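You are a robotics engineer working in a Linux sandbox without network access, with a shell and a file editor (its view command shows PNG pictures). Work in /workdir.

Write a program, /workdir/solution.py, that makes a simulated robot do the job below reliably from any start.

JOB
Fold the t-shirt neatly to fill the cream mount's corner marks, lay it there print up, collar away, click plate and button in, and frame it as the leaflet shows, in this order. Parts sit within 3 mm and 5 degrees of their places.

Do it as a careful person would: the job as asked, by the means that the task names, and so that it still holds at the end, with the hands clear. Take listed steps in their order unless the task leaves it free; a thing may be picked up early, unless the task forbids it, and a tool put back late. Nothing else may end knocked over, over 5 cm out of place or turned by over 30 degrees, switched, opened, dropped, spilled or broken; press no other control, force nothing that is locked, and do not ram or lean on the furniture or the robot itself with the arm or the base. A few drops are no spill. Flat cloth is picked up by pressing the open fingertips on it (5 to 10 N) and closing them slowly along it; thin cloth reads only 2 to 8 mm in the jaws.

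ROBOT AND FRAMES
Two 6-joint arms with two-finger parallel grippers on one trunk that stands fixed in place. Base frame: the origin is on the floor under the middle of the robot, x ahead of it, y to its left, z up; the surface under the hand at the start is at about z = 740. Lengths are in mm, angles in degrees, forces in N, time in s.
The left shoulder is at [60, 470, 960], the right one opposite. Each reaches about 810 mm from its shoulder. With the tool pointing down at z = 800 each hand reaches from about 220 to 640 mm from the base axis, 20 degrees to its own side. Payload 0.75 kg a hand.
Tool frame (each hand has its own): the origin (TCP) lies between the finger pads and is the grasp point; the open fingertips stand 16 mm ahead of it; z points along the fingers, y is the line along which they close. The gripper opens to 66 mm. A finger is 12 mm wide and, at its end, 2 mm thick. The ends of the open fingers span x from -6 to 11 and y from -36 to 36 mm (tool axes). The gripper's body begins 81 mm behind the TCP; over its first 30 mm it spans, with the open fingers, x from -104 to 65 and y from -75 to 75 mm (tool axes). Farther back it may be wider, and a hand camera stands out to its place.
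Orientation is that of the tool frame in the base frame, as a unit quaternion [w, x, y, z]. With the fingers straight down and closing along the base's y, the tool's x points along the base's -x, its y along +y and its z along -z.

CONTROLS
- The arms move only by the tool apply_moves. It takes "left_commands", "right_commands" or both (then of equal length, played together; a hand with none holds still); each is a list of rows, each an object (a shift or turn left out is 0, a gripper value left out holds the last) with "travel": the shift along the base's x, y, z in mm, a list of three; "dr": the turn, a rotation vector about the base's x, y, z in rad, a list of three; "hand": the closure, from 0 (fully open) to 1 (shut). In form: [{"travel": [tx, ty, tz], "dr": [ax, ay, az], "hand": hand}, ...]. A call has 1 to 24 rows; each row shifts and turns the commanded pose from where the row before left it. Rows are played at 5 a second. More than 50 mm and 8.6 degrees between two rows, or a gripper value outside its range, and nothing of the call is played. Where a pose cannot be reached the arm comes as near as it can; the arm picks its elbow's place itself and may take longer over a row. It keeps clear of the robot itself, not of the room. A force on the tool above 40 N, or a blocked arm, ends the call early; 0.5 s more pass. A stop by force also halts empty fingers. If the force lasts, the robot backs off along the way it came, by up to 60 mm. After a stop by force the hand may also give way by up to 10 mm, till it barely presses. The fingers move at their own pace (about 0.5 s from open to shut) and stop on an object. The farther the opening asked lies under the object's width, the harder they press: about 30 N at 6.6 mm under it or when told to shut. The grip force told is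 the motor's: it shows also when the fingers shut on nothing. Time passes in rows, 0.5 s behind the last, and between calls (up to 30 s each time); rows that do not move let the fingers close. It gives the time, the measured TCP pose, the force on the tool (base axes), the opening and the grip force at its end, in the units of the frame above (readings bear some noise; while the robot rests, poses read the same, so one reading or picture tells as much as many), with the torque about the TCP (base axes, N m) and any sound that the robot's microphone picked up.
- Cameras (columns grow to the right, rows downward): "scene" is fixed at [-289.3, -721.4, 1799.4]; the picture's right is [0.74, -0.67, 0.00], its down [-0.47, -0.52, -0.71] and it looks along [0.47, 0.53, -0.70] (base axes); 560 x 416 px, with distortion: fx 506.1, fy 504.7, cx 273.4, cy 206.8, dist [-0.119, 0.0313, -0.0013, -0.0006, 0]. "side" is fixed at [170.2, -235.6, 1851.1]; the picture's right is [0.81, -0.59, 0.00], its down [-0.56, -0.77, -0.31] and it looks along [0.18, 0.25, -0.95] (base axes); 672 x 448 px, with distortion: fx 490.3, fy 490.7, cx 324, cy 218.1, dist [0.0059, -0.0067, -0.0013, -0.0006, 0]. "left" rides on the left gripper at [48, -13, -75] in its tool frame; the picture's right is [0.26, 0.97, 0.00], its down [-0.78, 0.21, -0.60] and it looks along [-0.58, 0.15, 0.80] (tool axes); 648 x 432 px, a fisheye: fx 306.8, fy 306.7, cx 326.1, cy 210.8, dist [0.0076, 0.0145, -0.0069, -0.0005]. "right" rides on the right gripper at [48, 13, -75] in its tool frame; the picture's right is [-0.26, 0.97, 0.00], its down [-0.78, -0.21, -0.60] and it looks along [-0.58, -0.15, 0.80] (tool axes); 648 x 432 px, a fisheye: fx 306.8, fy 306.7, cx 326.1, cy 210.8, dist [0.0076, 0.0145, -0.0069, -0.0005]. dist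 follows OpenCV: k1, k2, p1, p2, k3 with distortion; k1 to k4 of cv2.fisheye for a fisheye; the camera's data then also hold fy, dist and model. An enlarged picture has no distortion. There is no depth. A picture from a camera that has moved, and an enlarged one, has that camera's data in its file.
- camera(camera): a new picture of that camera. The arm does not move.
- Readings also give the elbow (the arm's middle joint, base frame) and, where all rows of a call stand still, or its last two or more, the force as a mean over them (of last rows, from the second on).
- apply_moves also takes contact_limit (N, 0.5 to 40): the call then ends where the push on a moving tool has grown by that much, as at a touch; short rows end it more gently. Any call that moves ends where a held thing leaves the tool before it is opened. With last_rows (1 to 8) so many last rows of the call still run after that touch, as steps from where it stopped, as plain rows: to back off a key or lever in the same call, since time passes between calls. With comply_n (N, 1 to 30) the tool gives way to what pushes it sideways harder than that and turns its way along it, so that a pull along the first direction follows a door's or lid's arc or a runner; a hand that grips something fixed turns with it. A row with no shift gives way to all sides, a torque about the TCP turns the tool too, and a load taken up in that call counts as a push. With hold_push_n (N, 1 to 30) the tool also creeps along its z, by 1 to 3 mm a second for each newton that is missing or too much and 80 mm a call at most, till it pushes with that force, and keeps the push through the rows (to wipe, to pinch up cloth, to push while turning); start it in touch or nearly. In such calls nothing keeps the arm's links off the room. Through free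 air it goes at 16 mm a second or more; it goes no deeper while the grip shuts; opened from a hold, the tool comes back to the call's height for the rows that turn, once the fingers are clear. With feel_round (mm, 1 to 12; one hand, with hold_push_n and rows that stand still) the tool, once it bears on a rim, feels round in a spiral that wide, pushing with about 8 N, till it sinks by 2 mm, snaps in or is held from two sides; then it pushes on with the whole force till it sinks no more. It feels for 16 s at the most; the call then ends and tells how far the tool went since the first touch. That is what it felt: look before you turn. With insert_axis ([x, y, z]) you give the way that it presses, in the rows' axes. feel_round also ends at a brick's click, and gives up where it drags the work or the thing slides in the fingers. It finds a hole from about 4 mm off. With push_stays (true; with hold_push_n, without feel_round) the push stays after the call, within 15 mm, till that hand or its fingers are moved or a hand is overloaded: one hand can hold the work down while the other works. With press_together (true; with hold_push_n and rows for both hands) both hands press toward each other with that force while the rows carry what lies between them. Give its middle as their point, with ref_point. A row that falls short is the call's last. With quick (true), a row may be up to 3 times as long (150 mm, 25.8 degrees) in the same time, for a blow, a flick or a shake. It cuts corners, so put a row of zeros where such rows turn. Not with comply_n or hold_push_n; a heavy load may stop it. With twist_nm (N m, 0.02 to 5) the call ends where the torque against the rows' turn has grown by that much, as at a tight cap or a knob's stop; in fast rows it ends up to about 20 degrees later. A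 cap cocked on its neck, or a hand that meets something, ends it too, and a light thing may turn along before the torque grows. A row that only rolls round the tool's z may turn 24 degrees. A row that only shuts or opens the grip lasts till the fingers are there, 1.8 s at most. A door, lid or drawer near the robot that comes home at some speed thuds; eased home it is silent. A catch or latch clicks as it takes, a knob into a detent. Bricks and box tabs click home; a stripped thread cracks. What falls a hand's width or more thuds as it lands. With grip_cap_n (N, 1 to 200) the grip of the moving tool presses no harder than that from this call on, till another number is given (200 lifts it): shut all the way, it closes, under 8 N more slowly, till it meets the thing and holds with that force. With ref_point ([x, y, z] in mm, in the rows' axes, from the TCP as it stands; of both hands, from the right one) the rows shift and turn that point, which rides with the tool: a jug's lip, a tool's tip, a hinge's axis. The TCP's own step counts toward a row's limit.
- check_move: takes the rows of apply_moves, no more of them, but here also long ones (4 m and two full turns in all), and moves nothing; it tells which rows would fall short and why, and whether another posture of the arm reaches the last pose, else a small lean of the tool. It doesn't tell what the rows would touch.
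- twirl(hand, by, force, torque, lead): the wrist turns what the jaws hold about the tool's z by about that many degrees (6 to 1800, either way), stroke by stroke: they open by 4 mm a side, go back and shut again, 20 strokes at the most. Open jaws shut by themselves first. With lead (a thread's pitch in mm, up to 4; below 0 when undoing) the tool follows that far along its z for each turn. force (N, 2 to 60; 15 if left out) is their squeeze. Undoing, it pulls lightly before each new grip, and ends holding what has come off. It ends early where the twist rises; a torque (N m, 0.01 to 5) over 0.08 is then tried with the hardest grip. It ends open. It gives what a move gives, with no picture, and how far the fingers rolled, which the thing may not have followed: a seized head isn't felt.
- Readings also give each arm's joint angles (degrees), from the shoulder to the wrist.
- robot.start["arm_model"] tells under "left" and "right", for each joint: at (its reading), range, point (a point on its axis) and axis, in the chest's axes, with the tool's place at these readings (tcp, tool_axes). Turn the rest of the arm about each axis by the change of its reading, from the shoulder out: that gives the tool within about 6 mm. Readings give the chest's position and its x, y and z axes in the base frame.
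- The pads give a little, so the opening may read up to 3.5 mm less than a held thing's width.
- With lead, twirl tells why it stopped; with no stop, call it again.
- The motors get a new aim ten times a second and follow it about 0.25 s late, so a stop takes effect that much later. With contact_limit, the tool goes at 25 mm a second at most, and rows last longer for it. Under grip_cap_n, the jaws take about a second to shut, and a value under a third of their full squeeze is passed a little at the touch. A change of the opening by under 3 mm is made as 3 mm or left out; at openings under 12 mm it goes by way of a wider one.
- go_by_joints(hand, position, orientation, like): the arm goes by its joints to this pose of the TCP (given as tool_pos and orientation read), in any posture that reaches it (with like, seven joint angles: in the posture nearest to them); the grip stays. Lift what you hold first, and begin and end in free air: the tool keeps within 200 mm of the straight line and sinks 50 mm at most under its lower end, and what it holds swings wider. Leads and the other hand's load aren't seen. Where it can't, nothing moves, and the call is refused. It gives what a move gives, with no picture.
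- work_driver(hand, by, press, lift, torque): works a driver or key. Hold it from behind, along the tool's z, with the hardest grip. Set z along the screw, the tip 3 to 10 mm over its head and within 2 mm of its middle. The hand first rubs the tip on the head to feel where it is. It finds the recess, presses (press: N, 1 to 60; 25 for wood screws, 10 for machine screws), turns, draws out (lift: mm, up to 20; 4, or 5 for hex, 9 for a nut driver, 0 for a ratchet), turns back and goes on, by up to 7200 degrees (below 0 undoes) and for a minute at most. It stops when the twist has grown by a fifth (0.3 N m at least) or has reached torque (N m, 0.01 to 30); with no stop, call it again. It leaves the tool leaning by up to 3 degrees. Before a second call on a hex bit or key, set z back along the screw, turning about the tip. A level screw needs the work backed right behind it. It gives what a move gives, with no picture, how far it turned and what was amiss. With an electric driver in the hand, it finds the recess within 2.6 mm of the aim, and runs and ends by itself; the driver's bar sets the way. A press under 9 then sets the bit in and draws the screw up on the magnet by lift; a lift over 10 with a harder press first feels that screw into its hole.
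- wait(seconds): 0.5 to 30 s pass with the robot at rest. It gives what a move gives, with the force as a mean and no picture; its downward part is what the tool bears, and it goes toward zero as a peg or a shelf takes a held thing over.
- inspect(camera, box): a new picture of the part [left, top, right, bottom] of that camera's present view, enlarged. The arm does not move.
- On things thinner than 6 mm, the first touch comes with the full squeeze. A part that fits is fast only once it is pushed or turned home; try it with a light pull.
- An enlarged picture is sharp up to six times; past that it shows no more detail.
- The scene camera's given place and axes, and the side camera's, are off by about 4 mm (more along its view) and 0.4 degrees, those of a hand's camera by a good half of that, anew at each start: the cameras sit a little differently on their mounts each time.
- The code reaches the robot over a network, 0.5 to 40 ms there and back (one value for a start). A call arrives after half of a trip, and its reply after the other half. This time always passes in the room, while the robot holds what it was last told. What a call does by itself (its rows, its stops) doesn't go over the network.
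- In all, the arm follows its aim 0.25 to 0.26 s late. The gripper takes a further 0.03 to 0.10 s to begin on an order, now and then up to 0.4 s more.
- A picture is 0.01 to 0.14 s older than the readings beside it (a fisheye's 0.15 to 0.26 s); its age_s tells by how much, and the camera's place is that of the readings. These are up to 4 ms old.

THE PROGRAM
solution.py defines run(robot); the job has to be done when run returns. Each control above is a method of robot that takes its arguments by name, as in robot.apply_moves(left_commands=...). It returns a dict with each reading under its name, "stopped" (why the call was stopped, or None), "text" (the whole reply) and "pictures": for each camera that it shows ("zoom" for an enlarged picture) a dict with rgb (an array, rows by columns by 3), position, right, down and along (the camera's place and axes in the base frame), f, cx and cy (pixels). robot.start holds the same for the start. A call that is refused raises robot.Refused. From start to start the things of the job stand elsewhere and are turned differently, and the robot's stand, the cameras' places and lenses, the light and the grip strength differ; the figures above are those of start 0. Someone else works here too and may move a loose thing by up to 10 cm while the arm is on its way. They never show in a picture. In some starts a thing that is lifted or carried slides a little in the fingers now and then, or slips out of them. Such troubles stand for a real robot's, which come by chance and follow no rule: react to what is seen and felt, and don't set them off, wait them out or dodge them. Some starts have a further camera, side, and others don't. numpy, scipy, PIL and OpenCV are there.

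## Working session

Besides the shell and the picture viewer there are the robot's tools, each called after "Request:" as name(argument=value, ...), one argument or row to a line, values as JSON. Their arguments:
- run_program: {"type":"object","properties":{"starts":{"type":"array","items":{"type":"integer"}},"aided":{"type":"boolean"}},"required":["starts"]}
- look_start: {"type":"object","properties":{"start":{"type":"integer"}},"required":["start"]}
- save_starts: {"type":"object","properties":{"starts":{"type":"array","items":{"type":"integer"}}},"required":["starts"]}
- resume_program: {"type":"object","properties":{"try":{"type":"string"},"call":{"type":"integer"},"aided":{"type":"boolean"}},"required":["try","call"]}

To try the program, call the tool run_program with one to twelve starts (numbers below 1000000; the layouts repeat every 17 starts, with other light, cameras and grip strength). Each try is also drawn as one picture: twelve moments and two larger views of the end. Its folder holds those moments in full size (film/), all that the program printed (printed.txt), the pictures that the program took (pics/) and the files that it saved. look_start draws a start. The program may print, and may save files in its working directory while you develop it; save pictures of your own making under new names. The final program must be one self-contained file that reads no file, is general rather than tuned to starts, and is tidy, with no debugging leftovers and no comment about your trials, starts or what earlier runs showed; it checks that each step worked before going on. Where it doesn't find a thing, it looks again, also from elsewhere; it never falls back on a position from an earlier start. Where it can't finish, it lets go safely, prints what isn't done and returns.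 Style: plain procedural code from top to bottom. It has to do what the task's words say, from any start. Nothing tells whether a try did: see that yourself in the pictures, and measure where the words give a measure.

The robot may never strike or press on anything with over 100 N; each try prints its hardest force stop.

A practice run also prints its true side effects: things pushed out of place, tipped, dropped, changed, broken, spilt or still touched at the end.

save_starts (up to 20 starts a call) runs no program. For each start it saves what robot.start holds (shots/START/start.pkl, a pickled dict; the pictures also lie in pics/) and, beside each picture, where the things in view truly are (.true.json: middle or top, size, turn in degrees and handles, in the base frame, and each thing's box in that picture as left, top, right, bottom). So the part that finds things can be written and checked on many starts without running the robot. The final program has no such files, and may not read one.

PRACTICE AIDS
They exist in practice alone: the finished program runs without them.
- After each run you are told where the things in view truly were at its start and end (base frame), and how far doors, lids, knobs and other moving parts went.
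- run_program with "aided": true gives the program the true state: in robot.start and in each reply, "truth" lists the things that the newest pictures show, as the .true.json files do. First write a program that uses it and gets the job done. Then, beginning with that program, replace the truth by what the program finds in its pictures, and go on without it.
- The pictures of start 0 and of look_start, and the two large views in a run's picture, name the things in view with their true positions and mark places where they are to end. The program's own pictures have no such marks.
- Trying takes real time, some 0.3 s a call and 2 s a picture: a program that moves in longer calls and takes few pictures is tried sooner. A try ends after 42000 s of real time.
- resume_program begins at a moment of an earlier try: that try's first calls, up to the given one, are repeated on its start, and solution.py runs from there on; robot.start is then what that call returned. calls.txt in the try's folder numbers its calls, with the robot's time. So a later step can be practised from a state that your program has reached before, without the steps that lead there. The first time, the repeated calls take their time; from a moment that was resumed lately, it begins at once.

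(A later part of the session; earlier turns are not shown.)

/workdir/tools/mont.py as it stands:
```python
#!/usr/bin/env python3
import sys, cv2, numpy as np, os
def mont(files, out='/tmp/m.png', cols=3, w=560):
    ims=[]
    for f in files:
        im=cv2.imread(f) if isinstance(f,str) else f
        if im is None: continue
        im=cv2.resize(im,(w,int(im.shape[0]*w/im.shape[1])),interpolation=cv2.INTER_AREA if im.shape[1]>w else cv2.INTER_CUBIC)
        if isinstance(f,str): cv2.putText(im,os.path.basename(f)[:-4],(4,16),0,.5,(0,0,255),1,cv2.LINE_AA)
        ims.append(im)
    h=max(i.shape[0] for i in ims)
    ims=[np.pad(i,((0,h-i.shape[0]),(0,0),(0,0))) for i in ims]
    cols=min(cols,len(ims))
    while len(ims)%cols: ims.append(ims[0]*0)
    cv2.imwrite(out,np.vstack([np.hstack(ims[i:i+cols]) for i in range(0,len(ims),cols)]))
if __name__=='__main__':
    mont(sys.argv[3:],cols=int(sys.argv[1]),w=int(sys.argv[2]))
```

```bash
cd /workdir && cat dev/p_1vision.py dev/p_3things.py dev/p_6shirt.py
```

```text
# ---------------------------------------------------------------- cameras

def project(c, points):
    d = np.asarray(points, float) - c['position']
    x, y, z = d @ c['right'], d @ c['down'], d @ c['along']
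    k = c.get('dist')
    if c.get('model') == 'fisheye':
        r = np.maximum(np.hypot(x, y), 1e-9)
        t = np.minimum(np.arctan2(r, z), 1.5)
        g = t * (1 + k[0] * t ** 2 + k[1] * t ** 4 + k[2] * t ** 6 + k[3] * t ** 8) / r
        u, v = x * g, y * g
    else:
        z = np.maximum(z, 1e-3)
        u, v = x / z, y / z
        if k is not None:
            r2 = np.minimum(u * u + v * v, 1.5)
            g = 1 + k[0] * r2 + k[1] * r2 ** 2 + k[4] * r2 ** 3
            u, v = (u * g + 2 * k[2] * u * v + k[3] * (r2 + 2 * u * u),
                    v * g + k[2] * (r2 + 2 * v * v) + 2 * k[3] * u * v)
    return np.stack([c['f'] * u + c['cx'], c.get('fy', c['f']) * v + c['cy']], -1)


def sample(image, uv, border=np.nan):
    flat = np.asarray(uv, np.float32).reshape(len(uv), -1, 2)
    values = cv2.remap(image, flat[..., 0], flat[..., 1], cv2.INTER_LINEAR, borderValue=border)
    return values.reshape(uv.shape[:-1] + image.shape[2:])


def moved(c, x):
    R = turn(x[3:])
    return {**c, 'position': c['position'] + x[:3], **{k: R @ c[k] for k in ('right', 'down', 'along')}}


def corrected(name, c):
    """A picture with its camera at the calibrated pose."""
    x = S.lens_error[name]
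    if name in HANDS:
        p, R = read_pose(name)
        x = np.r_[R @ x[:3], R @ x[3:]] + arm_effects(name, p, R, c['position']) @ S.arm_error[name]
    return moved(c, x)


def picture(name):
    return corrected(name, robot.camera(camera=name)['pictures'][name])


def enlarged(name, c, centre, half):
    """An enlarged picture of a level square, from the camera that c describes."""
    size = vec(*S.cameras[name]['size'])
    uv = project(c, centre + half * vec([1, 1, 0], [1, -1, 0], [-1, 1, 0], [-1, -1, 0]))
    box = np.r_[np.clip(uv.min(0), 0, size - 40), np.clip(uv.max(0), 40, size)]
    return corrected(name, robot.inspect(camera=name, box=[int(v) for v in box])['pictures']['zoom'])


def overhead():
    return 'side' if 'side' in S.cameras else 'scene'


def view(centre, half, name=None):
    name = name or overhead()
    return enlarged(name, corrected(name, S.cameras[name]), centre, half)


def chart(c, centre, half, step=1.0, yaw=0.0):
    """The picture as seen from above on the level of centre; rows go along the yaw, columns to its left."""
    s, t = (np.arange(-h, h + step / 2, step) for h in np.broadcast_to(half, 2))
    points = centre + np.stack(np.meshgrid(s, t, [0.0], indexing='ij'), -1)[:, :, 0] @ about_up(yaw).T
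    return SimpleNamespace(rgb=sample(c['rgb'], project(c, points), 0), points=points, step=step)


def hues(rgb):
    """Logarithms of red over green and of green over blue."""
    v = np.log(cv2.blur(rgb.astype(np.float32), (3, 3)) + 2)
    return v[..., 0] - v[..., 1], v[..., 1] - v[..., 2]


def yellow(rgb):
    red, warm = hues(rgb)
    return (red > -0.07) & (warm - 0.7 * red > 0.42) & (rgb.max(-1) > 40)


def green(rgb):
    red, warm = hues(rgb)
    return (warm - red > 0.19) & (red < -0.04)


def blue(rgb):
    return (hues(rgb)[1] < -0.1) & (rgb[..., 2] > 40)


def white(rgb):
    red, warm = hues(rgb)
    return (abs(warm - red) < 0.19) & (abs(red) < 0.12) & (rgb[..., 1] > 70)


def pale(rgb):
    red, warm = hues(rgb)
    return (red > -0.08) & (red < 0.25) & (abs(warm - 0.7 * red - 0.1) < 0.3) & (rgb[..., 1] > 0.45 * np.percentile(rgb[..., 1], 99))


def disc(n):
    return cv2.getStructuringElement(cv2.MORPH_ELLIPSE, (int(n) | 1, int(n) | 1))


def opened(mask, n):
    return cv2.morphologyEx(mask.astype(np.uint8), cv2.MORPH_OPEN, disc(n)) > 0


def closed(mask, n):
    return cv2.morphologyEx(mask.astype(np.uint8), cv2.MORPH_CLOSE, disc(n)) > 0


def outlines(m, mask):
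    """Outlines of the patches of a mask on a chart, in the base frame, the largest first."""
    found = cv2.findContours(mask.astype(np.uint8), cv2.RETR_LIST, cv2.CHAIN_APPROX_NONE)[0]
    return [m.points[line[:, 0, 1], line[:, 0, 0]] for line in sorted(found, key=cv2.contourArea, reverse=True)]


def area(line):
    return cv2.contourArea(line[:, :2].astype(np.float32))


def box_round(line, toward=0.0):
    """The tightest rectangle round an outline: middle, yaw (the one nearest to toward), length and width."""
    yaw = nearest(cv2.minAreaRect(line[:, :2].astype(np.float32))[2], toward, 90)
    local = line @ about_up(yaw)
    length, width = np.ptp(local[:, :2], axis=0)
    return SimpleNamespace(middle=about_up(yaw) @ (local.min(0) + local.max(0)) / 2, yaw=yaw, length=length, width=width)


def off_box(half):
    return lambda q: (abs(q[:, :2]) - half).max(1)


def fit_solid(views, distance, height, top, R, spreads, scale):
    """Pose of an upright prism whose silhouette fits the outlines seen from each eye, and the outlines' misses.

    distance tells how far points lie outside its cross-section; spreads, how far off the first guess may be.
    """
    eyes = np.vstack([np.broadcast_to(eye, line.shape) for eye, line in views])
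    rays = np.vstack([line for _, line in views]) - eyes

    def misses(x, use):
        Q = turn(x[3:]) @ R
        start, ahead = (eyes[use] - top - x[:3]) @ Q, rays[use] @ Q
        return np.min([distance(start - ahead * (start[:, 2:] + depth) / ahead[:, 2:])
                       for depth in np.linspace(0, height, 7 if height else 1)], 0)

    def softened(y, use, tolerance):
        off = misses(y, use)
        return np.r_[np.sign(off) * np.sqrt(np.log1p((off / tolerance) ** 2) * 30 / max(len(off), 1)) * tolerance / scale, y / spreads]

    x, every = np.zeros(6), slice(None)
    for tolerance in (4 * scale, 2 * scale, scale):
        x = least_squares(softened, x, args=(abs(misses(x, every)) < 5 * tolerance, tolerance), x_scale=spreads, ftol=1e-4).x
    return SimpleNamespace(top=top + x[:3], R=turn(x[3:]) @ R, misses=abs(misses(x, every)))


# ---------------------------------------------------------------- finding things

FRAME, FRAME_WALL, FRAME_HEIGHT = vec(150.5, 110.5), 13.6, 48.0
FRAME_TOP = TABLE + FRAME_HEIGHT
LABEL, BUTTON_RADIUS, PART_HEIGHT, PEG = vec(30, 8), 12.0, 9.5, 7.0
PART_TOP = TABLE + PEG + PART_HEIGHT
LYING, HELD = vec(8, 8, 0.1, 0.001, 0.001, 0.05), vec(8, 8, 8, 0.05, 0.05, 0.05)


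def spot_frame(c, centre, half):
    """Rough pose of the frame as it lies on the table, or None."""
    top, foot = (chart(c, level(centre, z), half, 4.0) for z in (FRAME_TOP - 3, TABLE + 3))
    walls = (white(top.rgb) & white(foot.rgb)).astype(np.float32)
    grid = np.stack(np.meshgrid(*2 * [np.arange(-200, 201, 4.0)], [0.0], indexing='ij'), -1).reshape(-1, 3)
    best, found = 0.3, None
    for yaw in range(-90, 90, 3):
        off = off_box(FRAME)(grid @ about_up(yaw)).reshape(101, 101) + FRAME_WALL / 2
        on, beside = (cv2.filter2D(walls, -1, band / band.sum(), borderType=cv2.BORDER_CONSTANT)
                      for band in (abs(off) < 6, abs(abs(off) - 14) < 5))
        score = on - beside
        if score.max() > best:
            best = score.max()
            found = SimpleNamespace(top=level(top.points[np.unravel_index(score.argmax(), score.shape)], FRAME_TOP), R=about_up(yaw))
    return found


def sight_frame(pictures, guess, spreads):
    """The frame's pose, refined on its outline against the table, or None."""
    views = []
    for c in pictures:
        m = chart(c, guess.top - 24 * UP, FRAME + 45, 0.7, angle_of(guess.R[:, 0]))
        lit = cv2.erode((m.rgb.max(-1) > 45).astype(np.uint8), disc(7))
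        table = closed(opened(green(m.rgb), 3), 3)
        edge = table ^ np.roll(table, 1, 0) | table ^ np.roll(table, 1, 1)
        views.append((c['position'], m.points[edge & (lit > 0)][::4]))
    fit = fit_solid(views, off_box(FRAME), FRAME_HEIGHT, guess.top, guess.R, spreads, 0.5)
    return fit if (fit.misses < 1.2).sum() > 110 * len(views) else None


def find_frame():
    for name in 2 * sorted(set(S.cameras) - set(HANDS), reverse=True):
        guess = spot_frame(picture(name), on_mount(0, 400), (260, 560))
        found = guess and sight_frame([view(guess.top, 220, name)], guess, LYING)
        if found:
            return found
    raise Stuck('the frame was not found')


def spot_button(c, centre, half, step=1.0):
    """Outline of the blue button, or None."""
    m = chart(c, centre, half, step)
    lines = [line for line in outlines(m, closed(blue(m.rgb), 3 / step)) if 300 < area(line) < 1000]
    return min(lines, key=lambda line: norm(line.mean(0) - centre), default=None)


def spot_label(c, centre, half, step=1.0):
    """Outline of the plate's bright label within its dark rim, or None."""
    m = chart(c, centre, half, step)
    red = m.rgb[..., 0]
    brightest, coloured = cv2.dilate(red, disc(max(3 / step, 7))), ~green(m.rgb) & (red > 55)
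    for share in (0.6, 0.75, 0.85, 0.45):
        for line in outlines(m, coloured & (red > share * brightest)):
            if 450 < area(line) < 1150:
                box = box_round(line)
                width, length = sorted((box.length, box.width))
                if abs(length - 2 * LABEL[0]) < 6 and 9 < width < 19 and area(line) > 0.8 * length * width:
                    return line
    return None


def long_way(line):
    box = box_round(line)
    return box.middle, box.yaw + 90 * (box.width > box.length)


def sight_plate(c, line):
    """Pose of the plate's top from its label's outline, its first axis the way that the words run."""
    middle, yaw = long_way(line)
    fit = min((fit_solid([(c['position'], line[::3])], off_box(LABEL), 0, middle, about_up(yaw) @ turn([roll, 0, 0]),
                         vec(5, 5, 5, 0.4, 0.1, 0.2), 0.2) for roll in (-0.5, 0, 0.5)),
              key=lambda each: np.minimum(each.misses, 0.5).mean())
    s, t = np.arange(-21, 21.1, 0.25), np.arange(-1.5, 1.6, 0.25)
    shade = sample(c['rgb'][..., 0].astype(np.float32),
                   project(c, fit.top + s[:, None, None] * fit.R[:, 0] + t[:, None] * fit.R[:, 1]), 0).mean(1)
    first_gap, last_gap = (shade[abs(s - at) < 0.9].mean() / shade[abs(abs(s - at) - 2.8) < 1.3].mean() for at in (-17, 17))
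    if last_gap > first_gap:
        fit.R = fit.R @ about_up(180)
    fit.sure = abs(first_gap - last_gap)
    return fit


def sight_button(c, line, R):
    """Pose of the button's top from its outline, for given axes."""
    return fit_solid([(c['position'], line[::3])], lambda q: np.hypot(q[:, 0], q[:, 1]) - BUTTON_RADIUS, PART_HEIGHT - 2,
                     box_round(line).middle, R, vec(5, 5, 2, 0.001, 0.001, 0.001), 0.2)


def find_hole(c, place):
    """The peg hole near where it is expected, or None."""
    m = chart(c, place, 11, 0.2)
    red = m.rgb[..., 0]
    dots = [line.mean(0) for line in outlines(m, red < 0.55 * np.percentile(red, 70))
            if 9 < area(line) < 30 and np.ptp(line, axis=0).max() < 7]
    return min(dots, key=lambda dot: norm(dot - place), default=None)


# ---------------------------------------------------------------- seeing the shirt

def cloth(m):
    """Mask of the shirt on a chart; in sunlight its yellow is bleached."""
    beside_mount = (abs(m.points - S.mount)[..., :2] > MOUNT + 20).any(-1)
    bleached = (m.rgb[..., 0] >= 250) & (m.rgb[..., 1] >= 235) & (beside_mount | (m.rgb[..., 1] >= 245) & (m.rgb[..., 2] < 190))
    return opened(closed(yellow(m.rgb) | bleached, 3), 7 / m.step)


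def shirt_in(c, centre, half, step=1.0):
    """The shirt's outline, its area and the outline of what shows of its print, or None."""
    m = chart(c, centre, half, step)
    lines = [line for line in outlines(m, cloth(m)) if area(line) > 8000]
    if not lines:
        return None
    return SimpleNamespace(line=lines[0], area=area(lines[0]))


def along(polygon, step=3.0):
    """Points along a closed, level polygon."""
    polygon = np.c_[polygon, np.zeros(len(polygon))]
    return np.vstack([np.linspace(a, b, int(norm(b - a) / step) + 1, endpoint=False) for a, b in zip(polygon, np.roll(polygon, -1, 0))])


def fit_shape(line, model, guesses):
    """Origin and axes at which a model's points fit an outline best, and how far they lie off it."""
    tree, fits = cKDTree(line), []
    for origin, R in guesses:
        for _ in range(30):
            misses, index = tree.query(origin + model @ R.T)
            weights = 1 / (1 + (misses / 8) ** 2)
            a, b = np.average(model, 0, weights), np.average(line[index], 0, weights)
            H = (line[index] - b).T @ ((model - a) * weights[:, None])
            R = about_up(angle_of((H[0, 0] + H[1, 1], H[1, 0] - H[0, 1])))
            origin = b - R @ a
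        fits.append(SimpleNamespace(origin=origin, R=R, misses=misses))
    return min(fits, key=lambda fit: np.minimum(fit.misses, 25).mean())


def centred(line, model, yaws):
    return [(line.mean(0) - about_up(yaw) @ model.mean(0), about_up(yaw)) for yaw in yaws]


def farthest(line, near, direction, within=30):
    """The outline's tip in a direction, among its points near a place."""
    distance = np.linalg.norm((line - near)[:, :2], axis=1)
    points = line[distance < max(within, distance.min() + 5)]
    reach = points @ unit(direction)
    return points[reach > reach.max() - 1.5].mean(0)


def mirrored(half):
    return np.vstack([half, (half * (1, -1))[::-1]])


HEAP = along(vec([0, 2], [-24, -36], [-22, -59], [55, -148], [96, -156], [127, -151], [171, -107], [180, -60], [171, 1],
                 [134, -1], [62, -13], [36, -24]))
FLAT = along(mirrored(vec([0, 126], [198, 130], [200, 156], [260, 156], [290, 140], [345, 42], [332, 18])))
FOLD = 75.0


def find_shirt(name, centre=None, half=240):
    centre = vec(S.edge + 170, S.lane, TABLE + 5) if centre is None else centre
    shirt = shirt_in(keep(name, view(centre, half)), centre, half)
    if shirt is None:
        raise Stuck('the shirt was not found')
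    return shirt


def find_heap():
    """The heap's pose, the hem corner that sticks out of it and its sleeve tip."""
    rough = shirt_in(picture(overhead()), on_mount(0, 300, TABLE + 5), (240, 400), 2.0)
    line = find_shirt('heap', rough.line.mean(0), 170).line
    heap = fit_shape(line, HEAP, centred(line, HEAP, range(0, 360, 20)))
    heap.line, heap.yaw = line, angle_of(heap.R[:, 0])
    heap.corner = level(farthest(line, heap.origin, heap.R @ heading(130)))
    heap.sleeve = level(farthest(line, on_shirt(heap, 180, 0), heap.R @ heading(50), 45))
    say('heap', heap.origin, round(heap.yaw, 1), (heap.corner - heap.origin) @ heap.R, (heap.sleeve - heap.origin) @ heap.R, np.percentile(heap.misses, [50, 90]))
    return heap


def on_shirt(shirt, s, d, z=TABLE):
    return level(shirt.origin + shirt.R @ vec(s, d, 0), z)


def side_edge(shirt, s, side):
    """How far from the middle line the shirt's edge lies on one side, this far from the hem."""
    local = (shirt.line - shirt.origin) @ shirt.R
    off = abs(local[:, 0] - s)
    return (side * local[off < off.min() + 6, 1]).max()


def find_laid(name, before=None, folded=()):
    """The shirt as it lies face down, found by those parts of it that are not folded in."""
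    shirt = find_shirt(name)
    kept = np.ones(len(FLAT), bool)
    for side, s in folded:
        kept &= (side * FLAT[:, 1] < 50) | (FLAT[:, 0] < 25) & (s > 100)
    guesses = [(before.origin, before.R)] if before else centred(shirt.line, FLAT, (-20, 0, 20))
    vars(shirt).update(vars(fit_shape(shirt.line, FLAT[kept], guesses)))
    say(name, shirt.origin, round(angle_of(shirt.R[:, 0]), 1), round(shirt.area), np.percentile(shirt.misses, [50, 90, 100]),
        [[round(side_edge(shirt, s, side)) for s in (15, 100, 180, 255, 310)] for side in (1, -1)])
    return shirt
```

```bash
cd /workdir && cat dev/p_2calib.py dev/p_4parts.py dev/p_5frame.py
```

```text
# ---------------------------------------------------------------- the mount, and calibration by it

MOUNT = vec(135, 95)
MARKS = vec(90, 76.2)


def on_mount(x, y, z=BOARD):
    return level(S.mount + vec(x, y, 0), z)


def spot_mount(c, centre, half):
    """Middle of the pale rectangle of the mount's size, or None."""
    m = chart(c, centre, half, 4.0)
    mask = pale(m.rgb).astype(np.float32)
    inner, outer = (tuple(int(v) for v in (MOUNT[::-1] + rim) / 2) for rim in (0, 20))
    inside, whole = (cv2.boxFilter(mask, -1, k, normalize=False, borderType=cv2.BORDER_CONSTANT) for k in (inner, outer))
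    score = inside / np.prod(inner) - (whole - inside) / (np.prod(outer) - np.prod(inner))
    return m.points[np.unravel_index(score.argmax(), score.shape)] if score.max() > 0.55 else None


def mount_lines():
    """Points along the mount's edges and corner marks, the ways across them, and which lie on marks."""
    points, across, marks = [], [], []
    for corner in vec([1, 1], [-1, 1], [-1, -1], [1, -1]):
        for axis in np.eye(2):
            along = corner * axis[::-1]
            for half, inward, mark in ((MOUNT, np.linspace(6, MOUNT @ abs(along) - 4, 12), False),
                                       (MARKS, np.linspace(4, 13, 4), True)):
                points += [on_mount(*(corner * half - along * s)) for s in inward]
                across += len(inward) * [np.r_[corner * axis, 0]]
                marks += len(inward) * [mark]
    return np.array(points), np.array(across), np.array(marks)


def sight_mount(c, x=np.zeros(6), reaches=(16, 8, 5, 3, 3)):
    """How far a picture's camera stands off its pose, judged by the mount, and the covariance of that; or None."""
    shade = cv2.GaussianBlur(c['rgb'][..., 0].astype(np.float32), (0, 0), 0.7)
    shade[cv2.dilate(opened(c['rgb'].max(2) < 62, 11).astype(np.uint8), disc(7)) > 0] = np.nan
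    points, across, marks = mount_lines()
    index = np.arange(len(points))
    for reach in reaches:
        seen = moved(c, x)
        uv = project(seen, points)
        normal = (project(seen, points + np.cross(across, UP)) - uv)[:, ::-1] * (1, -1)
        normal *= np.sign(((project(seen, points + across) - uv) * normal).sum(1, keepdims=True))
        normal /= np.maximum(np.linalg.norm(normal, axis=1, keepdims=True), 1e-9)
        s = np.arange(-reach - 3, reach + 3.1, 0.5)
        probe = sample(shade, uv[:, None] + s[:, None] * normal[:, None])
        score = np.nan_to_num(np.where(marks[:, None], np.minimum(probe[:, :-12], probe[:, 12:]) - probe[:, 6:-6],
                                       probe[:, 4:-8] - probe[:, 8:-4]))
        k = np.clip(score.argmax(1), 1, score.shape[1] - 2)
        before, peak, after = (score[index, k + i] for i in (-1, 0, 1))
        found = uv + normal * (s[k + 6] + 0.25 * np.clip((before - after) / (before - 2 * peak + after - 1e-6), -2, 2))[:, None]
        use = (peak > 20) & (~marks | (reach < 6))

        def misses(y):
            return np.r_[((project(moved(c, y), points[use]) - found[use]) * normal[use]).sum(1), y[:3] / 60, y[3:] / 0.3]

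        fit = least_squares(misses, x, loss='cauchy', f_scale=reach / 6, x_scale=[1, 1, 1, 0.005, 0.005, 0.005])
        x = fit.x
    good = abs(fit.fun[:-6]) < 0.7
    if good.sum() < 60 or marks[use][good].sum() < 6:
        return None
    return x, 0.5 ** 2 * np.linalg.inv(fit.jac.T @ fit.jac + 1e-9 * np.eye(6))


def sight_mount_afar(c):
    """The same for a camera that may be some degrees off."""
    found = spot_mount(c, S.mount, 330)
    if found is None:
        return None
    return sight_mount(c, np.r_[0, 0, 0, np.cross(unit(found - c['position']), unit(S.mount - c['position']))])


def sight_fingers(hand, pictures):
    """Shift of a hand's camera in tool axes, judged by where the open fingers' corners show; or None."""
    c, (p, R) = pictures[-1], read_pose(hand)
    shade = np.max([each['rgb'][..., 1] for each in pictures], 0).astype(np.float32)
    corners = p + vec([8.7, gap(hand) / 2 + 1, TIP], [8.7, -gap(hand) / 2 - 1, TIP]) @ R.T
    window = np.stack(np.meshgrid(*2 * [np.arange(-26, 26, 0.25)]), -1)
    found = []
    for corner in corners:
        uv = project(c, corner)
        ahead = window @ unit(project(c, corner + R @ vec(1, 0, 1)) - uv)
        patch = sample(shade, uv + window, 0)
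        dark = opened(patch < (np.percentile(patch, 5) + np.percentile(patch[ahead > 5], 15)) / 2, 5)
        if not dark.any():
            return None
        found.append(uv + window[dark & (ahead > ahead[dark].max() - 0.5)].mean(0))
    fit = least_squares(lambda x: np.r_[(project(c, corners - R @ x) - found).ravel(), x / 10], np.zeros(3))
    return fit.x if abs(fit.fun).max() < 1.5 and norm(fit.x) < 9 else None


def sightings_by(hand, stands):
    """Sightings of the mount by a hand's camera, each with what the unknown errors would add to it."""
    sightings, pictures = [], []
    for tip in stands:
        if len(sightings) == 3:
            break
        go(hand, way(tip, attitude(angle_of(S.mount - tip)), 66), way())
        c, (p, R) = picture(hand), read_pose(hand)
        pictures.append(c)
        sighting = sight_mount_afar(c)
        if sighting is not None:
            effects = np.c_[np.kron(np.eye(2), R), arm_effects(hand, p, R, c['position'])]
            sightings.append((hand, 1, effects, sighting[0], sighting[1] + np.diag(np.repeat([0.6, 0.0025], 3) ** 2)))
    if len(sightings) < 2:
        raise Stuck('the %s hand could not be calibrated on the mount' % hand)
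    shift = sight_fingers(hand, pictures)
    if shift is not None:
        sightings.append((hand, 0, np.eye(3, 15), shift, 0.7 ** 2 * np.eye(3)))
    return sightings


def solve_errors(sightings):
    """Finds the mount's place and the errors of cameras and joints that explain the sightings best."""
    spreads = {'mount': vec(30, 30)}
    for name in S.cameras:
        spreads[name] = (np.repeat([2.5, 0.004, 0.015, 0.005, 0.04, 6], [3, 3, 1, 2, 3, 3]) if name in HANDS
                         else np.repeat([5, 0.008], 3))
    ends = dict(zip(spreads, np.cumsum([len(v) for v in spreads.values()])))
    columns = {name: slice(ends[name] - len(spreads[name]), ends[name]) for name in spreads}
    weight = np.diag(np.concatenate(list(spreads.values())) ** -2.0)
    pull = np.zeros(len(weight))
    for name, by_mount, effects, x, covariance in sightings:
        A = np.zeros((len(x), len(weight)))
        A[:, columns['mount']] = -by_mount * np.eye(len(x), 2)
        A[:, columns[name]] = effects
        weight += A.T @ np.linalg.solve(covariance, A)
        pull += A.T @ np.linalg.solve(covariance, x)
    errors = np.linalg.solve(weight, pull)
    S.mount = S.mount + np.r_[errors[:2], 0]
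    for name in S.cameras:
        S.lens_error[name] = errors[columns[name]][:6]
    for h in HANDS:
        S.arm_error[h] = errors[columns[h]][6:]
        take_stand(h)


def rest(hand):
    """The waypoint where a hand is out of the cameras' way."""
    return way(vec(170, 640 * SIDE[hand], 1040), attitude(30 * SIDE[hand]))


def calibrate():
    go_both([rest(h) for h in HANDS], [way(), way()])
    fixed = sorted(set(S.cameras) - set(HANDS), reverse=True)
    for name in 2 * fixed:
        S.mount = spot_mount(picture(name), vec(480, -100, BOARD), (340, 700))
        if S.mount is not None:
            break
    else:
        raise Stuck('the mount was not found')
    sightings = []
    for name in fixed:
        c = view(S.mount, 200, name)
        sighting = sight_mount_afar(c)
        if sighting is not None:
            sightings.append((name, 1, np.eye(6), *sighting))
    y = max(S.mount[1] + 300, -60)
    stands = {'right': [on_mount(-150, 0, 920), on_mount(-20, -110, 930), vec(420, y - 100, 960)],
              'left': [vec(370, y, 990), vec(470, y + 10, 930), vec(330, y - 60, 920)]}
    for h in ('right', 'left'):
        sightings += sightings_by(h, stands[h] + [tip + 70 * UP for tip in stands[h]])
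        go(h, rest(h))
    solve_errors(sightings)


# ---------------------------------------------------------------- plate and button

HOLES = {'plate': [(-119, 20), (-119, -20)], 'button': [(119, 0)]}
WIDTH = {'plate': 20.0, 'button': 24.0}
SPOT = {'plate': spot_label, 'button': spot_button}


def hold_of(hand, thing):
    """A thing's pose as it rides with the hand."""
    tip, R = pose(hand)
    return SimpleNamespace(top=(thing.top - tip) @ R, R=R.T @ thing.R)


def bring(hold, top, R):
    """Fingertips and attitude that give the held thing this pose."""
    Q = R @ hold.R.T
    return top - Q @ hold.top, Q


def carried(hand, hold):
    tip, R = pose(hand)
    return SimpleNamespace(top=tip + R @ hold.top, R=R @ hold.R)


def swing_to(hand, tip, R, opening=None):
    """Goes to a pose, turning the wrist the way round that its range allows."""
    start, Q = S.aim[hand]
    first, last = (nearest(angle_of(-each[:, 0]), bearing(hand, p), 360) for p, each in ((start, Q), (tip, R)))
    halfway = [way((start + tip) / 2, attitude((first + last) / 2), opening)] if abs(last - first) > 120 else []
    return go(hand, *halfway, way(tip, R, opening))


def look_for(name):
    """Outline of a part on or round the mount, seen by the fixed cameras, or None."""
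    for camera in sorted(set(S.cameras) - set(HANDS), reverse=True):
        for centre in (on_mount(-40, 200, PART_TOP), on_mount(-40, -130, PART_TOP), on_mount(-40, 500, PART_TOP)):
            line = SPOT[name](view(centre, 220, camera), centre, (200, 220))
            if line is not None:
                return line
    return None


def sight_part(name, near, R):
    """Pose of a part that lies about there, seen closely by the right hand's camera, or None."""
    c = picture('right')
    line = SPOT[name](c, near, 130, 0.6)
    if line is None:
        return None
    near = box_round(line).middle
    c = keep(name, enlarged('right', c, near, 42))
    line = SPOT[name](c, near, 42, 0.25)
    if line is None:
        return None
    return sight_plate(c, line) if name == 'plate' else sight_button(c, line, R)


def grip_attitude(name, top, yaw):
    if name == 'plate':
        return within_reach('right', top, attitude(nearest(yaw, bearing('right', top))))
    outward = bearing('right', top)
    return within_reach('right', top, attitude(outward, 10 * heading(outward)))


def take_part(name):
    """Picks a part up with the right hand. Gives its pose in the hand."""
    for _ in range(4):
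        line = look_for(name)
        if line is None:
            break
        top, yaw = long_way(line)
        for _ in range(3):
            over = top
            swing_to('right', top + 60 * UP, grip_attitude(name, top, yaw), 40)
            go('right', way())
            part = sight_part(name, top, np.eye(3))
            if part is None:
                break
            top, yaw = part.top, angle_of(part.R[:, 0])
            if norm((top - over)[:2]) < 25:
                break
        if part is not None:
            say('part', name, part.top, np.degrees(part.R[:2, 2]), round(yaw, 1), getattr(part, 'sure', None))
            R = grip_attitude(name, top, yaw)
            go('right', way(top + 10 * UP, R, WIDTH[name] + 14))
            settle('right', within=2.5)
            go('right', way(top - 6 * UP, speed=50))
            settle('right')
            go('right', way(opening=0))
            hold = hold_of('right', part)
            go('right', way(aim_of('right') + 30 * UP, speed=100))
            if abs(gap('right') - WIDTH[name] + 1) < 4:
                return hold
            go('right', way(aim_of('right') - 28 * UP, speed=100), way(opening=45), way(aim_of('right') + 60 * UP))
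        go('right', way(level(aim_of('right'), 900)), rest('right'), way())
    raise Stuck('the %s could not be picked up' % name)


def sight_held(name, hold):
    """The part's pose in the hand, measured anew, or None."""
    guess = carried('right', hold)
    part = sight_part(name, guess.top, guess.R)
    if part is None or norm(part.top - guess.top) > 15:
        return None
    new = hold_of('right', part)
    say('held', name, hold.top, new.top, np.degrees(rotvec(new.R @ hold.R.T)), np.median(part.misses).round(2))
    return new


def upright(name, hold, place, turned=180):
    """The part's axes for standing at a place: the plate along y, the button so that the hand faces outward."""
    yaw = angle_of(carried('right', hold).R[:, 0])
    if name == 'plate':
        return about_up(nearest(-90, yaw, turned))
    return about_up(yaw - bearing('right', tip_of('right')) + bearing('right', place))


def park_part(name, place):
    hold = take_part(name)
    hold = sight_held(name, hold) or hold
    tip, R = bring(hold, level(place, PART_TOP), upright(name, hold, place))
    go('right', way(level(aim_of('right'), 835)))
    swing_to('right', level(tip, 835), R)
    go('right', way(tip + 10 * UP))
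    settle('right', within=2)
    go('right', way(tip - 2.5 * UP, speed=25), way(rows=2), way(opening=WIDTH[name] + 14, rows=3), way(), way(level(tip, 850)))


def heard_click():
    return any(word in S.now['text'].partition('heard')[2] for word in ('snap', 'click'))


def set_in(name):
    """Stands a part in its holes. True if its pegs went in."""
    hold = take_part(name)
    holes = np.array([on_mount(*each) for each in HOLES[name]])
    place = holes.mean(0)
    axes = upright(name, hold, place, 360)
    tip, R = bring(hold, place + (PEG + PART_HEIGHT) * UP, axes)
    hole = max(holes, key=lambda each: each @ R[:, 0])
    aside = level(hole - place - 41 * R[:, 0], 8)
    go('right', way(level(aim_of('right'), 835)))
    swing_to('right', level(tip + aside, 835), R)
    go('right', way(tip + aside), way())
    hold = sight_held(name, hold) or hold
    seen = find_hole(keep('holes', picture('right')), hole)
    say('hole', None if seen is None else (seen - hole)[:2])
    place = place if seen is None else place + seen - hole
    tip, R = bring(hold, place + (PEG + PART_HEIGHT) * UP, axes)
    for shift in [0 * UP] + [radius * heading(angle) for radius in (1.3, 2.4) for angle in range(0, 360, 60)]:
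        go('right', way(tip + shift + 9 * UP, R, speed=120), way(tip + shift + 4 * UP, speed=50))
        settle('right', within=0.7, degrees=0.6, rounds=4)
        go('right', way(tip + shift - 6 * UP, speed=25), way())
        say('try', shift[:2], tip_of('right') - tip)
        if (tip - tip_of('right'))[2] > 3:
            go('right', way(tip_of('right')), way(opening=WIDTH[name] + 10, rows=2), way(), way(tip + 20 * UP, speed=100))
            return True
    return False


def press_home(name):
    top = np.mean([on_mount(*each) for each in HOLES[name]], 0) + (PART_HEIGHT + 2) * UP
    R = within_reach('right', top, attitude(nearest(angle_of(-S.aim['right'][1][:, 0]), 0, 360)))
    go('right', way(top + 15 * UP - 2.5 * R[:, 0], R, 0), way(aim_of('right') * 0 + top + 3 * UP - 2.5 * R[:, 0], speed=60))
    settle('right')
    go('right', way(rows=10), hold_push_n=28, insert_axis=[0, 0, -1])
    say('pressed', tip_of('right') - top, heard_click())
    go('right', way(aim_of('right') + 40 * UP))
    go('right', way(aim_of('right') + 40 * UP))


def insert_part(name):
    if set_in(name):
        press_home(name)


# ---------------------------------------------------------------- the frame

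def frame_grip(hand, frame):
    """Where and how to grip a long wall, so that the hand faces ahead once that wall is on its own side."""
    sides = [sign * frame.R[:, 1] for sign in (1, -1)]
    out = min(sides, key=lambda side: abs(norm((frame.top + FRAME[1] * side - shoulder(hand))[:2]) - 400) - 300 * SIDE[hand] * side[1])
    return frame.top + (FRAME[1] - FRAME_WALL / 2) * out - 22 * UP, attitude(angle_of(out) - 90 * SIDE[hand]), out


def take_frame(hand, frame):
    """Grips the frame by a long wall. Gives its pose in the hand, its second axis toward that wall."""
    for _ in range(4):
        tip, R, out = frame_grip(hand, frame)
        go(hand, way(level(aim_of(hand), max(aim_of(hand)[2], 870))))
        swing_to(hand, tip + 70 * UP, R, 50)
        before, frame = frame, find_frame()
        if norm(frame_grip(hand, frame)[0] - tip) > 8:
            continue
        go(hand, way(tip + 35 * UP))
        settle(hand, within=3, degrees=1.5)
        if go(hand, way(aim_of(hand) - 35 * UP, speed=100), way(), way(opening=0, rows=3), way()) and holds_frame(hand):
            frame = sight_frame([keep('gripped', view(frame.top, 220))], frame, LYING) or frame
            say('frame', frame.top, frame.top - before.top, angle_of(frame.R[:, 0]), angle_of(before.R[:, 0]))
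            if frame.R[:, 1] @ out < 0:
                frame.R = frame.R @ about_up(180)
            return hold_of(hand, frame)
        go(hand, way(opening=50), way(tip + 90 * UP))
        frame = find_frame()
    raise Stuck('the frame could not be gripped')


def carry_frame(hand, hold, middle, lift):
    """Carries the held frame to above a place, its long walls along x and the held one on the hand's own side."""
    now = carried(hand, hold)
    first = angle_of(now.R[:, 0])
    last = nearest(90 - 90 * SIDE[hand], first, 360)
    ways = [way(*bring(hold, now.top + lift * UP, now.R), speed=120)]
    for s in np.linspace(0, 1, 3 + int(abs(last - first) / 12))[1:]:
        top = level(now.top + s * (2 - s) * (middle - now.top), FRAME_TOP + lift)
        ways.append(way(*bring(hold, top, about_up(first + s * s * (last - first))), speed=150))
    return go(hand, *ways, way()) and holds_frame(hand), about_up(last)


def holds_frame(hand):
    return abs(gap(hand) - FRAME_WALL) < 4


def leave_frame(hand):
    go(hand, way(), way(opening=36, rows=2), way(), way(level(aim_of(hand), max(aim_of(hand)[2] + 60, 870))))


def shift_frame(hand, frame, middle, lift):
    hold = take_frame(hand, frame)
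    held, R = carry_frame(hand, hold, middle, lift)
    if holds_frame(hand):
        tip, Q = bring(hold, level(middle if held else carried(hand, hold).top, FRAME_TOP), R if held else carried(hand, hold).R)
        go(hand, way(tip + 12 * UP, Q, speed=150), way(tip - 2 * UP, speed=50))
    leave_frame(hand)


def place_frame():
    hold = take_frame('right', find_frame())
    ok, R = carry_frame('right', hold, S.mount, 90)
    for lift in (35, 35):
        tip, Q = bring(hold, on_mount(0, 0, FRAME_TOP + lift), R)
        go('right', way(tip, Q))
        settle('right', within=1, degrees=0.4)
        f = sight_frame([keep('air', view(carried('right', hold).top, 200, n)) for n in ('side', 'scene')], carried('right', hold), HELD)
        if f:
            say('air', f.top - S.mount, f.top - carried('right', hold).top, np.degrees(rotvec(f.R @ R.T)))
            hold = hold_of('right', f)
    tip, Q = bring(hold, on_mount(0, 0, FRAME_TOP + 14), R)
    go('right', way(tip, Q, speed=80))
    settle('right', within=0.7, degrees=0.3, rounds=5)
    say('over', carried('right', hold).top - S.mount, np.degrees(rotvec(carried('right', hold).R @ R.T)))
    go('right', way(tip - 16 * UP, speed=30), way())
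    say('down', carried('right', hold).top - S.mount, np.degrees(rotvec(carried('right', hold).R @ R.T)))
    f = sight_frame([keep('down', view(carried('right', hold).top, 200, n)) for n in ('side', 'scene')], carried('right', hold), HELD)
    if f: say('seen', f.top - S.mount, np.degrees(rotvec(f.R @ R.T)))
    go('right', way(opening=30, rows=2), way(), way(aim_of('right') + 100 * UP))
```

View /workdir/start0/pics/000_side.png

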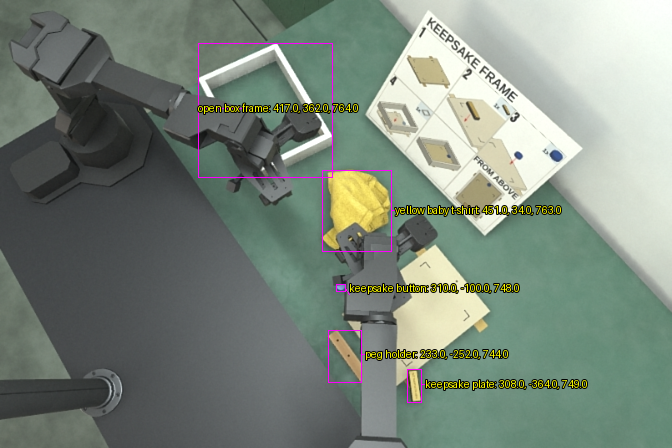

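```bash
cd /workdir && cat tools/v tools/o tools/g tools/l tools/b; cat dev/an.py; ls runs | tail -15; ls runs/036_start270 runs/036_start270/* | head -60; nproc; free -g
```

```text
#!/usr/bin/env python3
# tools/v RUN PATTERN[,PATTERN] [cols] [width] [starts]: montage of a batch's v_ pictures
import sys,glob,cv2
sys.path.insert(0,'/workdir/tools')
from mont import mont
a=sys.argv[1:]+[None]*4
ims=[]
for run in a[0].split(','):
  for d in sorted(glob.glob('/workdir/runs/%03d_*'%int(run)),key=lambda d:int(d.split('start')[1])):
    s=d.split('start')[1]
    if a[4] and s not in a[4].split(','): continue
    fs=sorted({f for p in a[1].split(',') for f in glob.glob(d+'/v_*_%s.png'%p)})
    for f in fs:
        im=cv2.imread(f); w=int(a[3] or 400); im=cv2.resize(im,(w,int(im.shape[0]*w/im.shape[1])),interpolation=cv2.INTER_AREA)
        cv2.putText(im,s+' '+f.split('/v_')[1][:-4],(3,14),0,.45,(0,0,255),1,cv2.LINE_AA); ims.append(im)
mont(ims,cols=int(a[2] or 4),w=int(a[3] or 400))
#!/usr/bin/env python3
# tools/o RUN PATTERNS x0,x1,y0,y1 cols res [starts]: top-down montage; 'm' prefix = relative to the mount, 'z' = relative to fold zone
exec(open('/workdir/dev/an.py').read())
a=sys.argv[1:]+[None]*4; rel=a[2][0] if a[2][0] in 'mz' else ''; box=np.array(list(map(float,a[2].lstrip('mz').split(',')))); res=float(a[4]); ims=[]
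for n in a[0].split(','):
  for run in runs_of(int(n)):
    s=run.split('start')[1]
    if a[5] and s not in a[5].split(','): continue
    for f in sorted({f for p in a[1].split(',') for f in glob.glob(f'/workdir/runs/{run}/v_*_{p}.png')}):
        k=os.path.basename(f)[:-4].split('_'); c=shot(run,int(k[1]))
        o=np.repeat({'':vec(0,0),'m':S.mount[:2],'z':vec(getattr(S,'edge',0),getattr(S,'lane',0))}[rel],2)
        ims.append(plan_view(c,*(box+o),res,755,s+' '+k[1]+k[2]))
mont(ims,cols=int(a[3]),w=ims[0].shape[1])
#!/bin/bash
# tools/g RUN regex [start]: matching log lines
for d in /workdir/runs/$(printf %03d $1)_start${3:-*}; do echo "== $(basename $d)"; grep -E "$2" $d/log.txt | sed -E "s/apply_moves//; s/_commands//g; s/'//g; s/array//g; s/ +/ /g; s/real [^ ]*//; s/\(the readings are from after the stop\)//; s/; the commanded pose is now the measured one//g; s/ STOP .*/ STOP/; s/([0-9]\.[0-9])[0-9]+/\1/g" | cut -c1-${W:-170}; tail -n 4 $d/printed.txt; done
#!/bin/bash
# tools/l RUN [start]: condensed log
for n in $(echo $1 | tr , ' '); do for d in /workdir/runs/$(printf %03d $n)_start${2:-*}; do echo "== $(basename $d)"; sed -E "s/apply_moves//; s/_commands//g; s/'//g; s/\{camera: (\w+), box[^}]*\}/\1/; s/array//g; s/ +/ /g; s/\(the readings are from after the stop\)//; s/; the commanded pose is now the measured one//g; s/ STOP .*/ STOP/" $d/log.txt | grep -v "${3:-^shirt}" | cut -c1-${W:-230}; tail -n 8 $d/printed.txt; done; done
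#!/bin/bash
# usage: tools/b exp.py  (experiment on stdin if no file)
cd /workdir
cat dev/base.py $(ls dev/p_*.py 2>/dev/null) dev/devtools.py > solution.py
cat >> solution.py
python3 -m py_compile solution.py && date
import sys, pickle, glob, os, json, numpy as np, cv2
sys.path[:0]=['/workdir/dev','/workdir/tools']
np.set_printoptions(precision=1, suppress=True, linewidth=200)
from mont import mont
for f in ['/workdir/dev/base.py']+sorted(glob.glob('/workdir/dev/p_*.py')): exec(compile(open(f).read(),f,'exec'))
def shot(run,n):
    d=pickle.load(open(f'/workdir/runs/{run}/shots/{n}.pkl','rb'))
    c=d['cam']; c['rgb']=np.ascontiguousarray(cv2.imdecode(c['rgb'],1)[:,:,::-1]); c['_now']=d['now']; c['_name']=d['name']; c['_zoom']=d['zoom']; c['_truth']=d['truth']
    if 'S' in d:
        vars(S).update(d['S']); S.now=d['now']
        if run.startswith('030'): recal(run)
        c=corrected(d['name'],c)
    return c
def ortho_(c,x0,x1,y0,y1,z,res=1.0):
    X,Y=np.meshgrid(np.arange(x1,x0,-res),np.arange(y1,y0,-res),indexing='ij')
    uv=project(c,np.stack([X,Y,X*0+z],-1)).astype(np.float32)
    return cv2.remap(c['rgb'],uv[...,0],uv[...,1],cv2.INTER_LINEAR)
def bgr(a): return np.ascontiguousarray(a[:,:,::-1])
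def truth_of(s):
    th={}
    for f in glob.glob(f'/workdir/shots/{s%17}/pics/*.true.json'):
        for t in json.load(open(f))['things']: th[t['name'].split()[-1]]=t
    return th
def say(*a): print(*a)
def grid(im,x1,y1,res,step=50,col=(255,0,0)):
    im=im.copy()
    for x in range(int(x1//step)*step,int(x1-im.shape[0]*res),-step):
        r=int((x1-x)/res); cv2.line(im,(0,r),(8,r),col,1); cv2.putText(im,str(x),(9,r+4),0,.35,col,1)
    for y in range(int(y1//step)*step,int(y1-im.shape[1]*res),-step):
        c=int((y1-y)/res); cv2.line(im,(c,im.shape[0]-8),(c,im.shape[0]),col,1); cv2.putText(im,str(y),(c-10,im.shape[0]-11),0,.35,col,1)
    return im
def named(run,pat):
    return [int(os.path.basename(f).split('_')[1]) for f in sorted(glob.glob(f'/workdir/runs/{run}/v_*{pat}*.png'))]
def runs_of(n): return [os.path.basename(d) for d in sorted(glob.glob('/workdir/runs/%03d_*'%n),key=lambda d:int(d.split('start')[1]))]

def recal(run):
    s,S.mount=pickle.load(open(f'/workdir/runs/{run}/sight.pkl','rb')); S.arm_error={h:np.zeros(9) for h in HANDS}; S.lens_error={}; S.sent={}; S.aim={}; S.push={}; S.reading={}; S.sense={h:np.zeros(6) for h in HANDS}
    solve_errors([(n,int(p is not None),np.c_[E,np.eye(len(x),3)*(p is not None)] if n in HANDS else E,x-(0 if len(x)==6 else vec(0,0,1.2)),C) for n,p,E,x,C in s])
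def named_shot(run,pat): return shot(run,named(run,pat)[0])
def named(run,pat):
    return [int(os.path.basename(f).split('_')[1].split('.')[0]) for f in sorted(glob.glob(f'/workdir/runs/{run}/v_*_{pat}.png'))]
def plan_view(c,x0,x1,y0,y1,res,z=745,label=''):
    im=cv2.resize(bgr(ortho_(c,x0,x1,y0,y1,z,res/2)),None,fx=.5,fy=.5,interpolation=cv2.INTER_AREA)
    im=grid(im,x1,y1,res,200 if res>2.5 else 100 if res>1 else 50); cv2.putText(im,label,(40,14),0,.45,(0,0,255),1,cv2.LINE_AA); return im
def angles(hand, p, R):
    e, w, spare = posture(hand, p, R); az = bearing(hand, w); o = heading(az)
    up = np.degrees(np.arctan2((e - shoulder(hand)) @ o, (e - shoulder(hand))[2])); fore = np.arctan2((w - e) @ o, (w - e)[2])
    roll, pitch, spin = Rotation.from_matrix((about_up(az) @ turn([0, fore, 0])).T @ R).as_euler('ZYZ', degrees=True)
    return vec(az, up - ELBOW_SET, np.degrees(fore) - up + ELBOW_SET, roll, pitch, spin)
COL=[(200,0,0),(0,0,220),(0,150,0),(200,0,200),(0,160,200),(200,160,0),(0,0,0),(120,120,120),(90,0,120),(0,90,255),(120,60,0),(0,200,120)]
def scatter(x,y,c,xr=None,yr=None,title='',w=260,h=220):
    xr=xr or (min(x),max(x)+1e-9); yr=yr or (min(y),max(y)+1e-9); im=np.full((h,w,3),255,np.uint8)
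    X=lambda v:int(5+(v-xr[0])/(xr[1]-xr[0])*(w-10)); Y=lambda v:int(h-5-(v-yr[0])/(yr[1]-yr[0])*(h-10))
    for v in np.arange(np.ceil(yr[0]),yr[1]+.01,max(1,round((yr[1]-yr[0])/6))): cv2.line(im,(0,Y(v)),(w,Y(v)),(220,220,220)); cv2.putText(im,'%g'%v,(0,Y(v)),0,.3,(0,0,0))
    cv2.line(im,(X(0),0),(X(0),h),(220,220,220))
    for a,b,k in zip(x,y,c): cv2.circle(im,(X(a),Y(b)),1,COL[int(k)%12],-1)
    cv2.putText(im,'%s x %.0f..%.0f'%(title,*xr),(25,12),0,.4,(0,0,0)); cv2.rectangle(im,(0,0),(w-1,h-1),(0,0,0)); return im
034_start252
034_start253
035_start238
036_start255
036_start256
036_start257
036_start258
036_start259
036_start260
036_start261
036_start263
036_start264
036_start267
036_start269
036_start270
runs/036_start270/calls.txt
runs/036_start270/film.png
runs/036_start270/log.txt
runs/036_start270/printed.txt
runs/036_start270/solution.py
runs/036_start270/v_026_plate.png
runs/036_start270/v_032_plate.png
runs/036_start270/v_043_button.png
runs/036_start270/v_050_button.png
runs/036_start270/v_058_heap.png
runs/036_start270/v_070_flat.png
runs/036_start270/v_077_fold1.png
runs/036_start270/v_085_fold2.png
runs/036_start270/v_092_fold3.png
runs/036_start270/v_100_fold4.png
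runs/036_start270/v_109_packet.png
runs/036_start270/v_110_packets.png
runs/036_start270/v_118_hung.png
runs/036_start270/v_122_laid.png
runs/036_start270/v_123_laids.png

runs/036_start270:
calls.txt
film
film.png
log.txt
pics
printed.txt
shots
solution.py
state
v_026_plate.png
v_032_plate.png
v_043_button.png
v_050_button.png
v_058_heap.png
v_070_flat.png
v_077_fold1.png
v_085_fold2.png
v_092_fold3.png
v_100_fold4.png
v_109_packet.png
v_110_packets.png
v_118_hung.png
v_122_laid.png
v_123_laids.png

runs/036_start270/film:
00_0s.png
01_14s.png
02_34s.png
03_49s.png
04_61s.png
05_80s.png
06_99s.png
07_123s.png
08_141s.png
09_158s.png
10_194s.png
11_212s.png
2
               total        used        free      shared  buff/cache   available
Mem:               3           0           3           0           0           3
Swap:              0           0           0
```

```bash
cd /workdir && tools/v 36 heap,flat,fold1,fold2,fold3,fold4,packet,laid 8 240 256,258,270 && cat shots/0/pics/000_side.true.json | head -c 2500
```

```text
{"time_s": 0.0, "things": [{"name": "yellow baby t-shirt", "centre": [451.0, 34.0, 763.0], "corners": [[342.0, 16.0, 748.0], [488.0, -45.0, 742.0], [536.0, 66.0, 748.0], [453.0, 142.0, 743.0]], "top_z": 810.0, "own_corners": [[493.0, -27.0, 775.0], [345.0, 9.0, 742.0], [461.0, 131.0, 741.0], [516.0, -15.0, 767.0]], "lies_open": 0.25, "neck": [504.0, -27.0, 742.0], "box": [322, 170, 391, 251]}, {"name": "open box frame", "centre": [417.0, 362.0, 764.0], "size": [221.0, 301.0, 48.0], "yaw": -8.0, "tilt": 0, "foot_top_z": [740.0, 788.0], "box": [198, 43, 332, 177]}, {"name": "keepsake plate", "centre": [308.0, -364.0, 749.0], "size": [64.0, 20.0, 17.0], "yaw": -121.0, "tilt": 3, "foot_top_z": [739.0, 759.0], "box": [407, 369, 421, 402]}, {"name": "keepsake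 button", "centre": [310.0, -100.0, 748.0], "size": [24.0, 24.0, 17.0], "yaw": 101.0, "tilt": 0, "foot_top_z": [740.0, 757.0], "box": [336, 284, 345, 291]}, {"name": "peg holder", "centre": [233.0, -252.0, 744.0], "size": [160.0, 24.0, 9.0], "yaw": -90.0, "tilt": 0, "foot_top_z": [740.0, 749.0], "box": [328, 330, 361, 382]}]}
```

View /tmp/m.png

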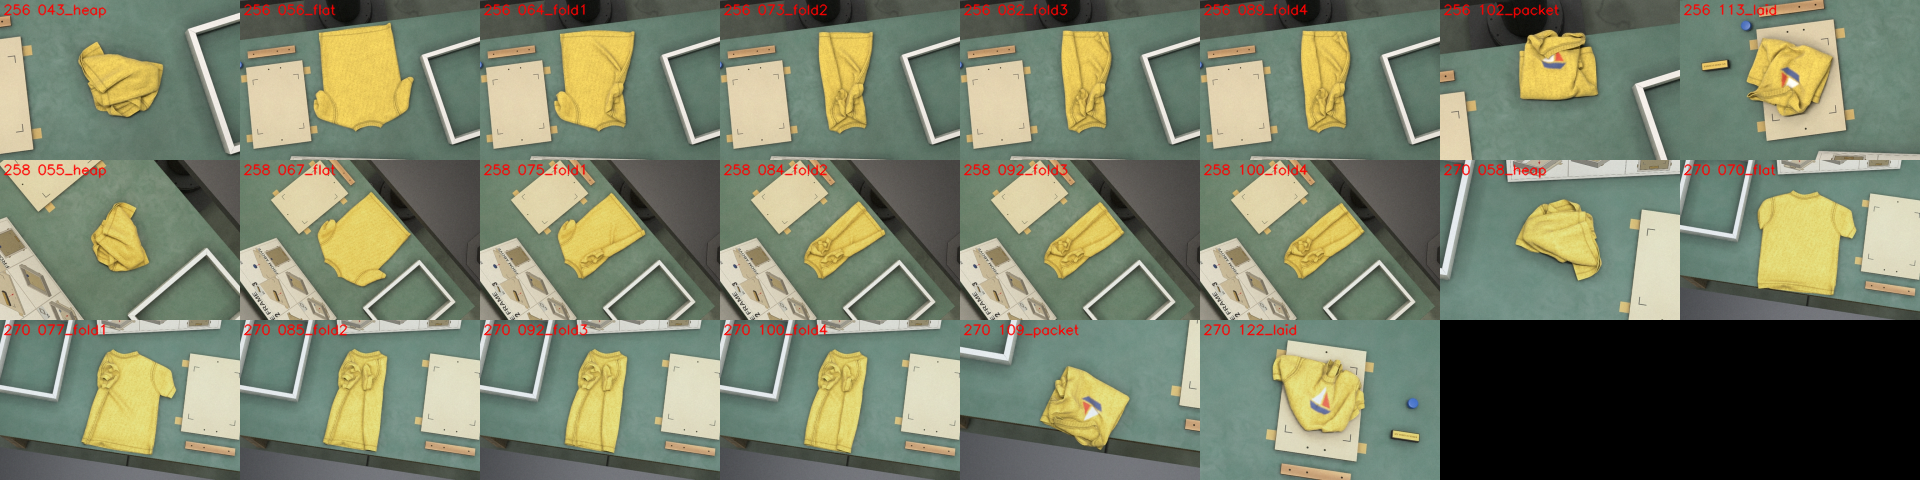

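```bash
cd /workdir && ls runs/*/v_*towed.png runs/*/v_*packet.png runs/*/v_*laid.png 2>/dev/null | cut -d/ -f2,3 | tr '\n' ' '; tools/o 33,34,35,36 packet,laid m-280,280,-160,560 4 1.6
```

```text
034_start238/v_109_packet.png 034_start238/v_120_towed.png 034_start238/v_123_laid.png 034_start240/v_114_packet.png 034_start247/v_105_packet.png 034_start247/v_117_towed.png 034_start247/v_120_laid.png 036_start256/v_102_packet.png 036_start256/v_110_towed.png 036_start256/v_113_laid.png 036_start270/v_109_packet.png 036_start270/v_122_laid.png 
```

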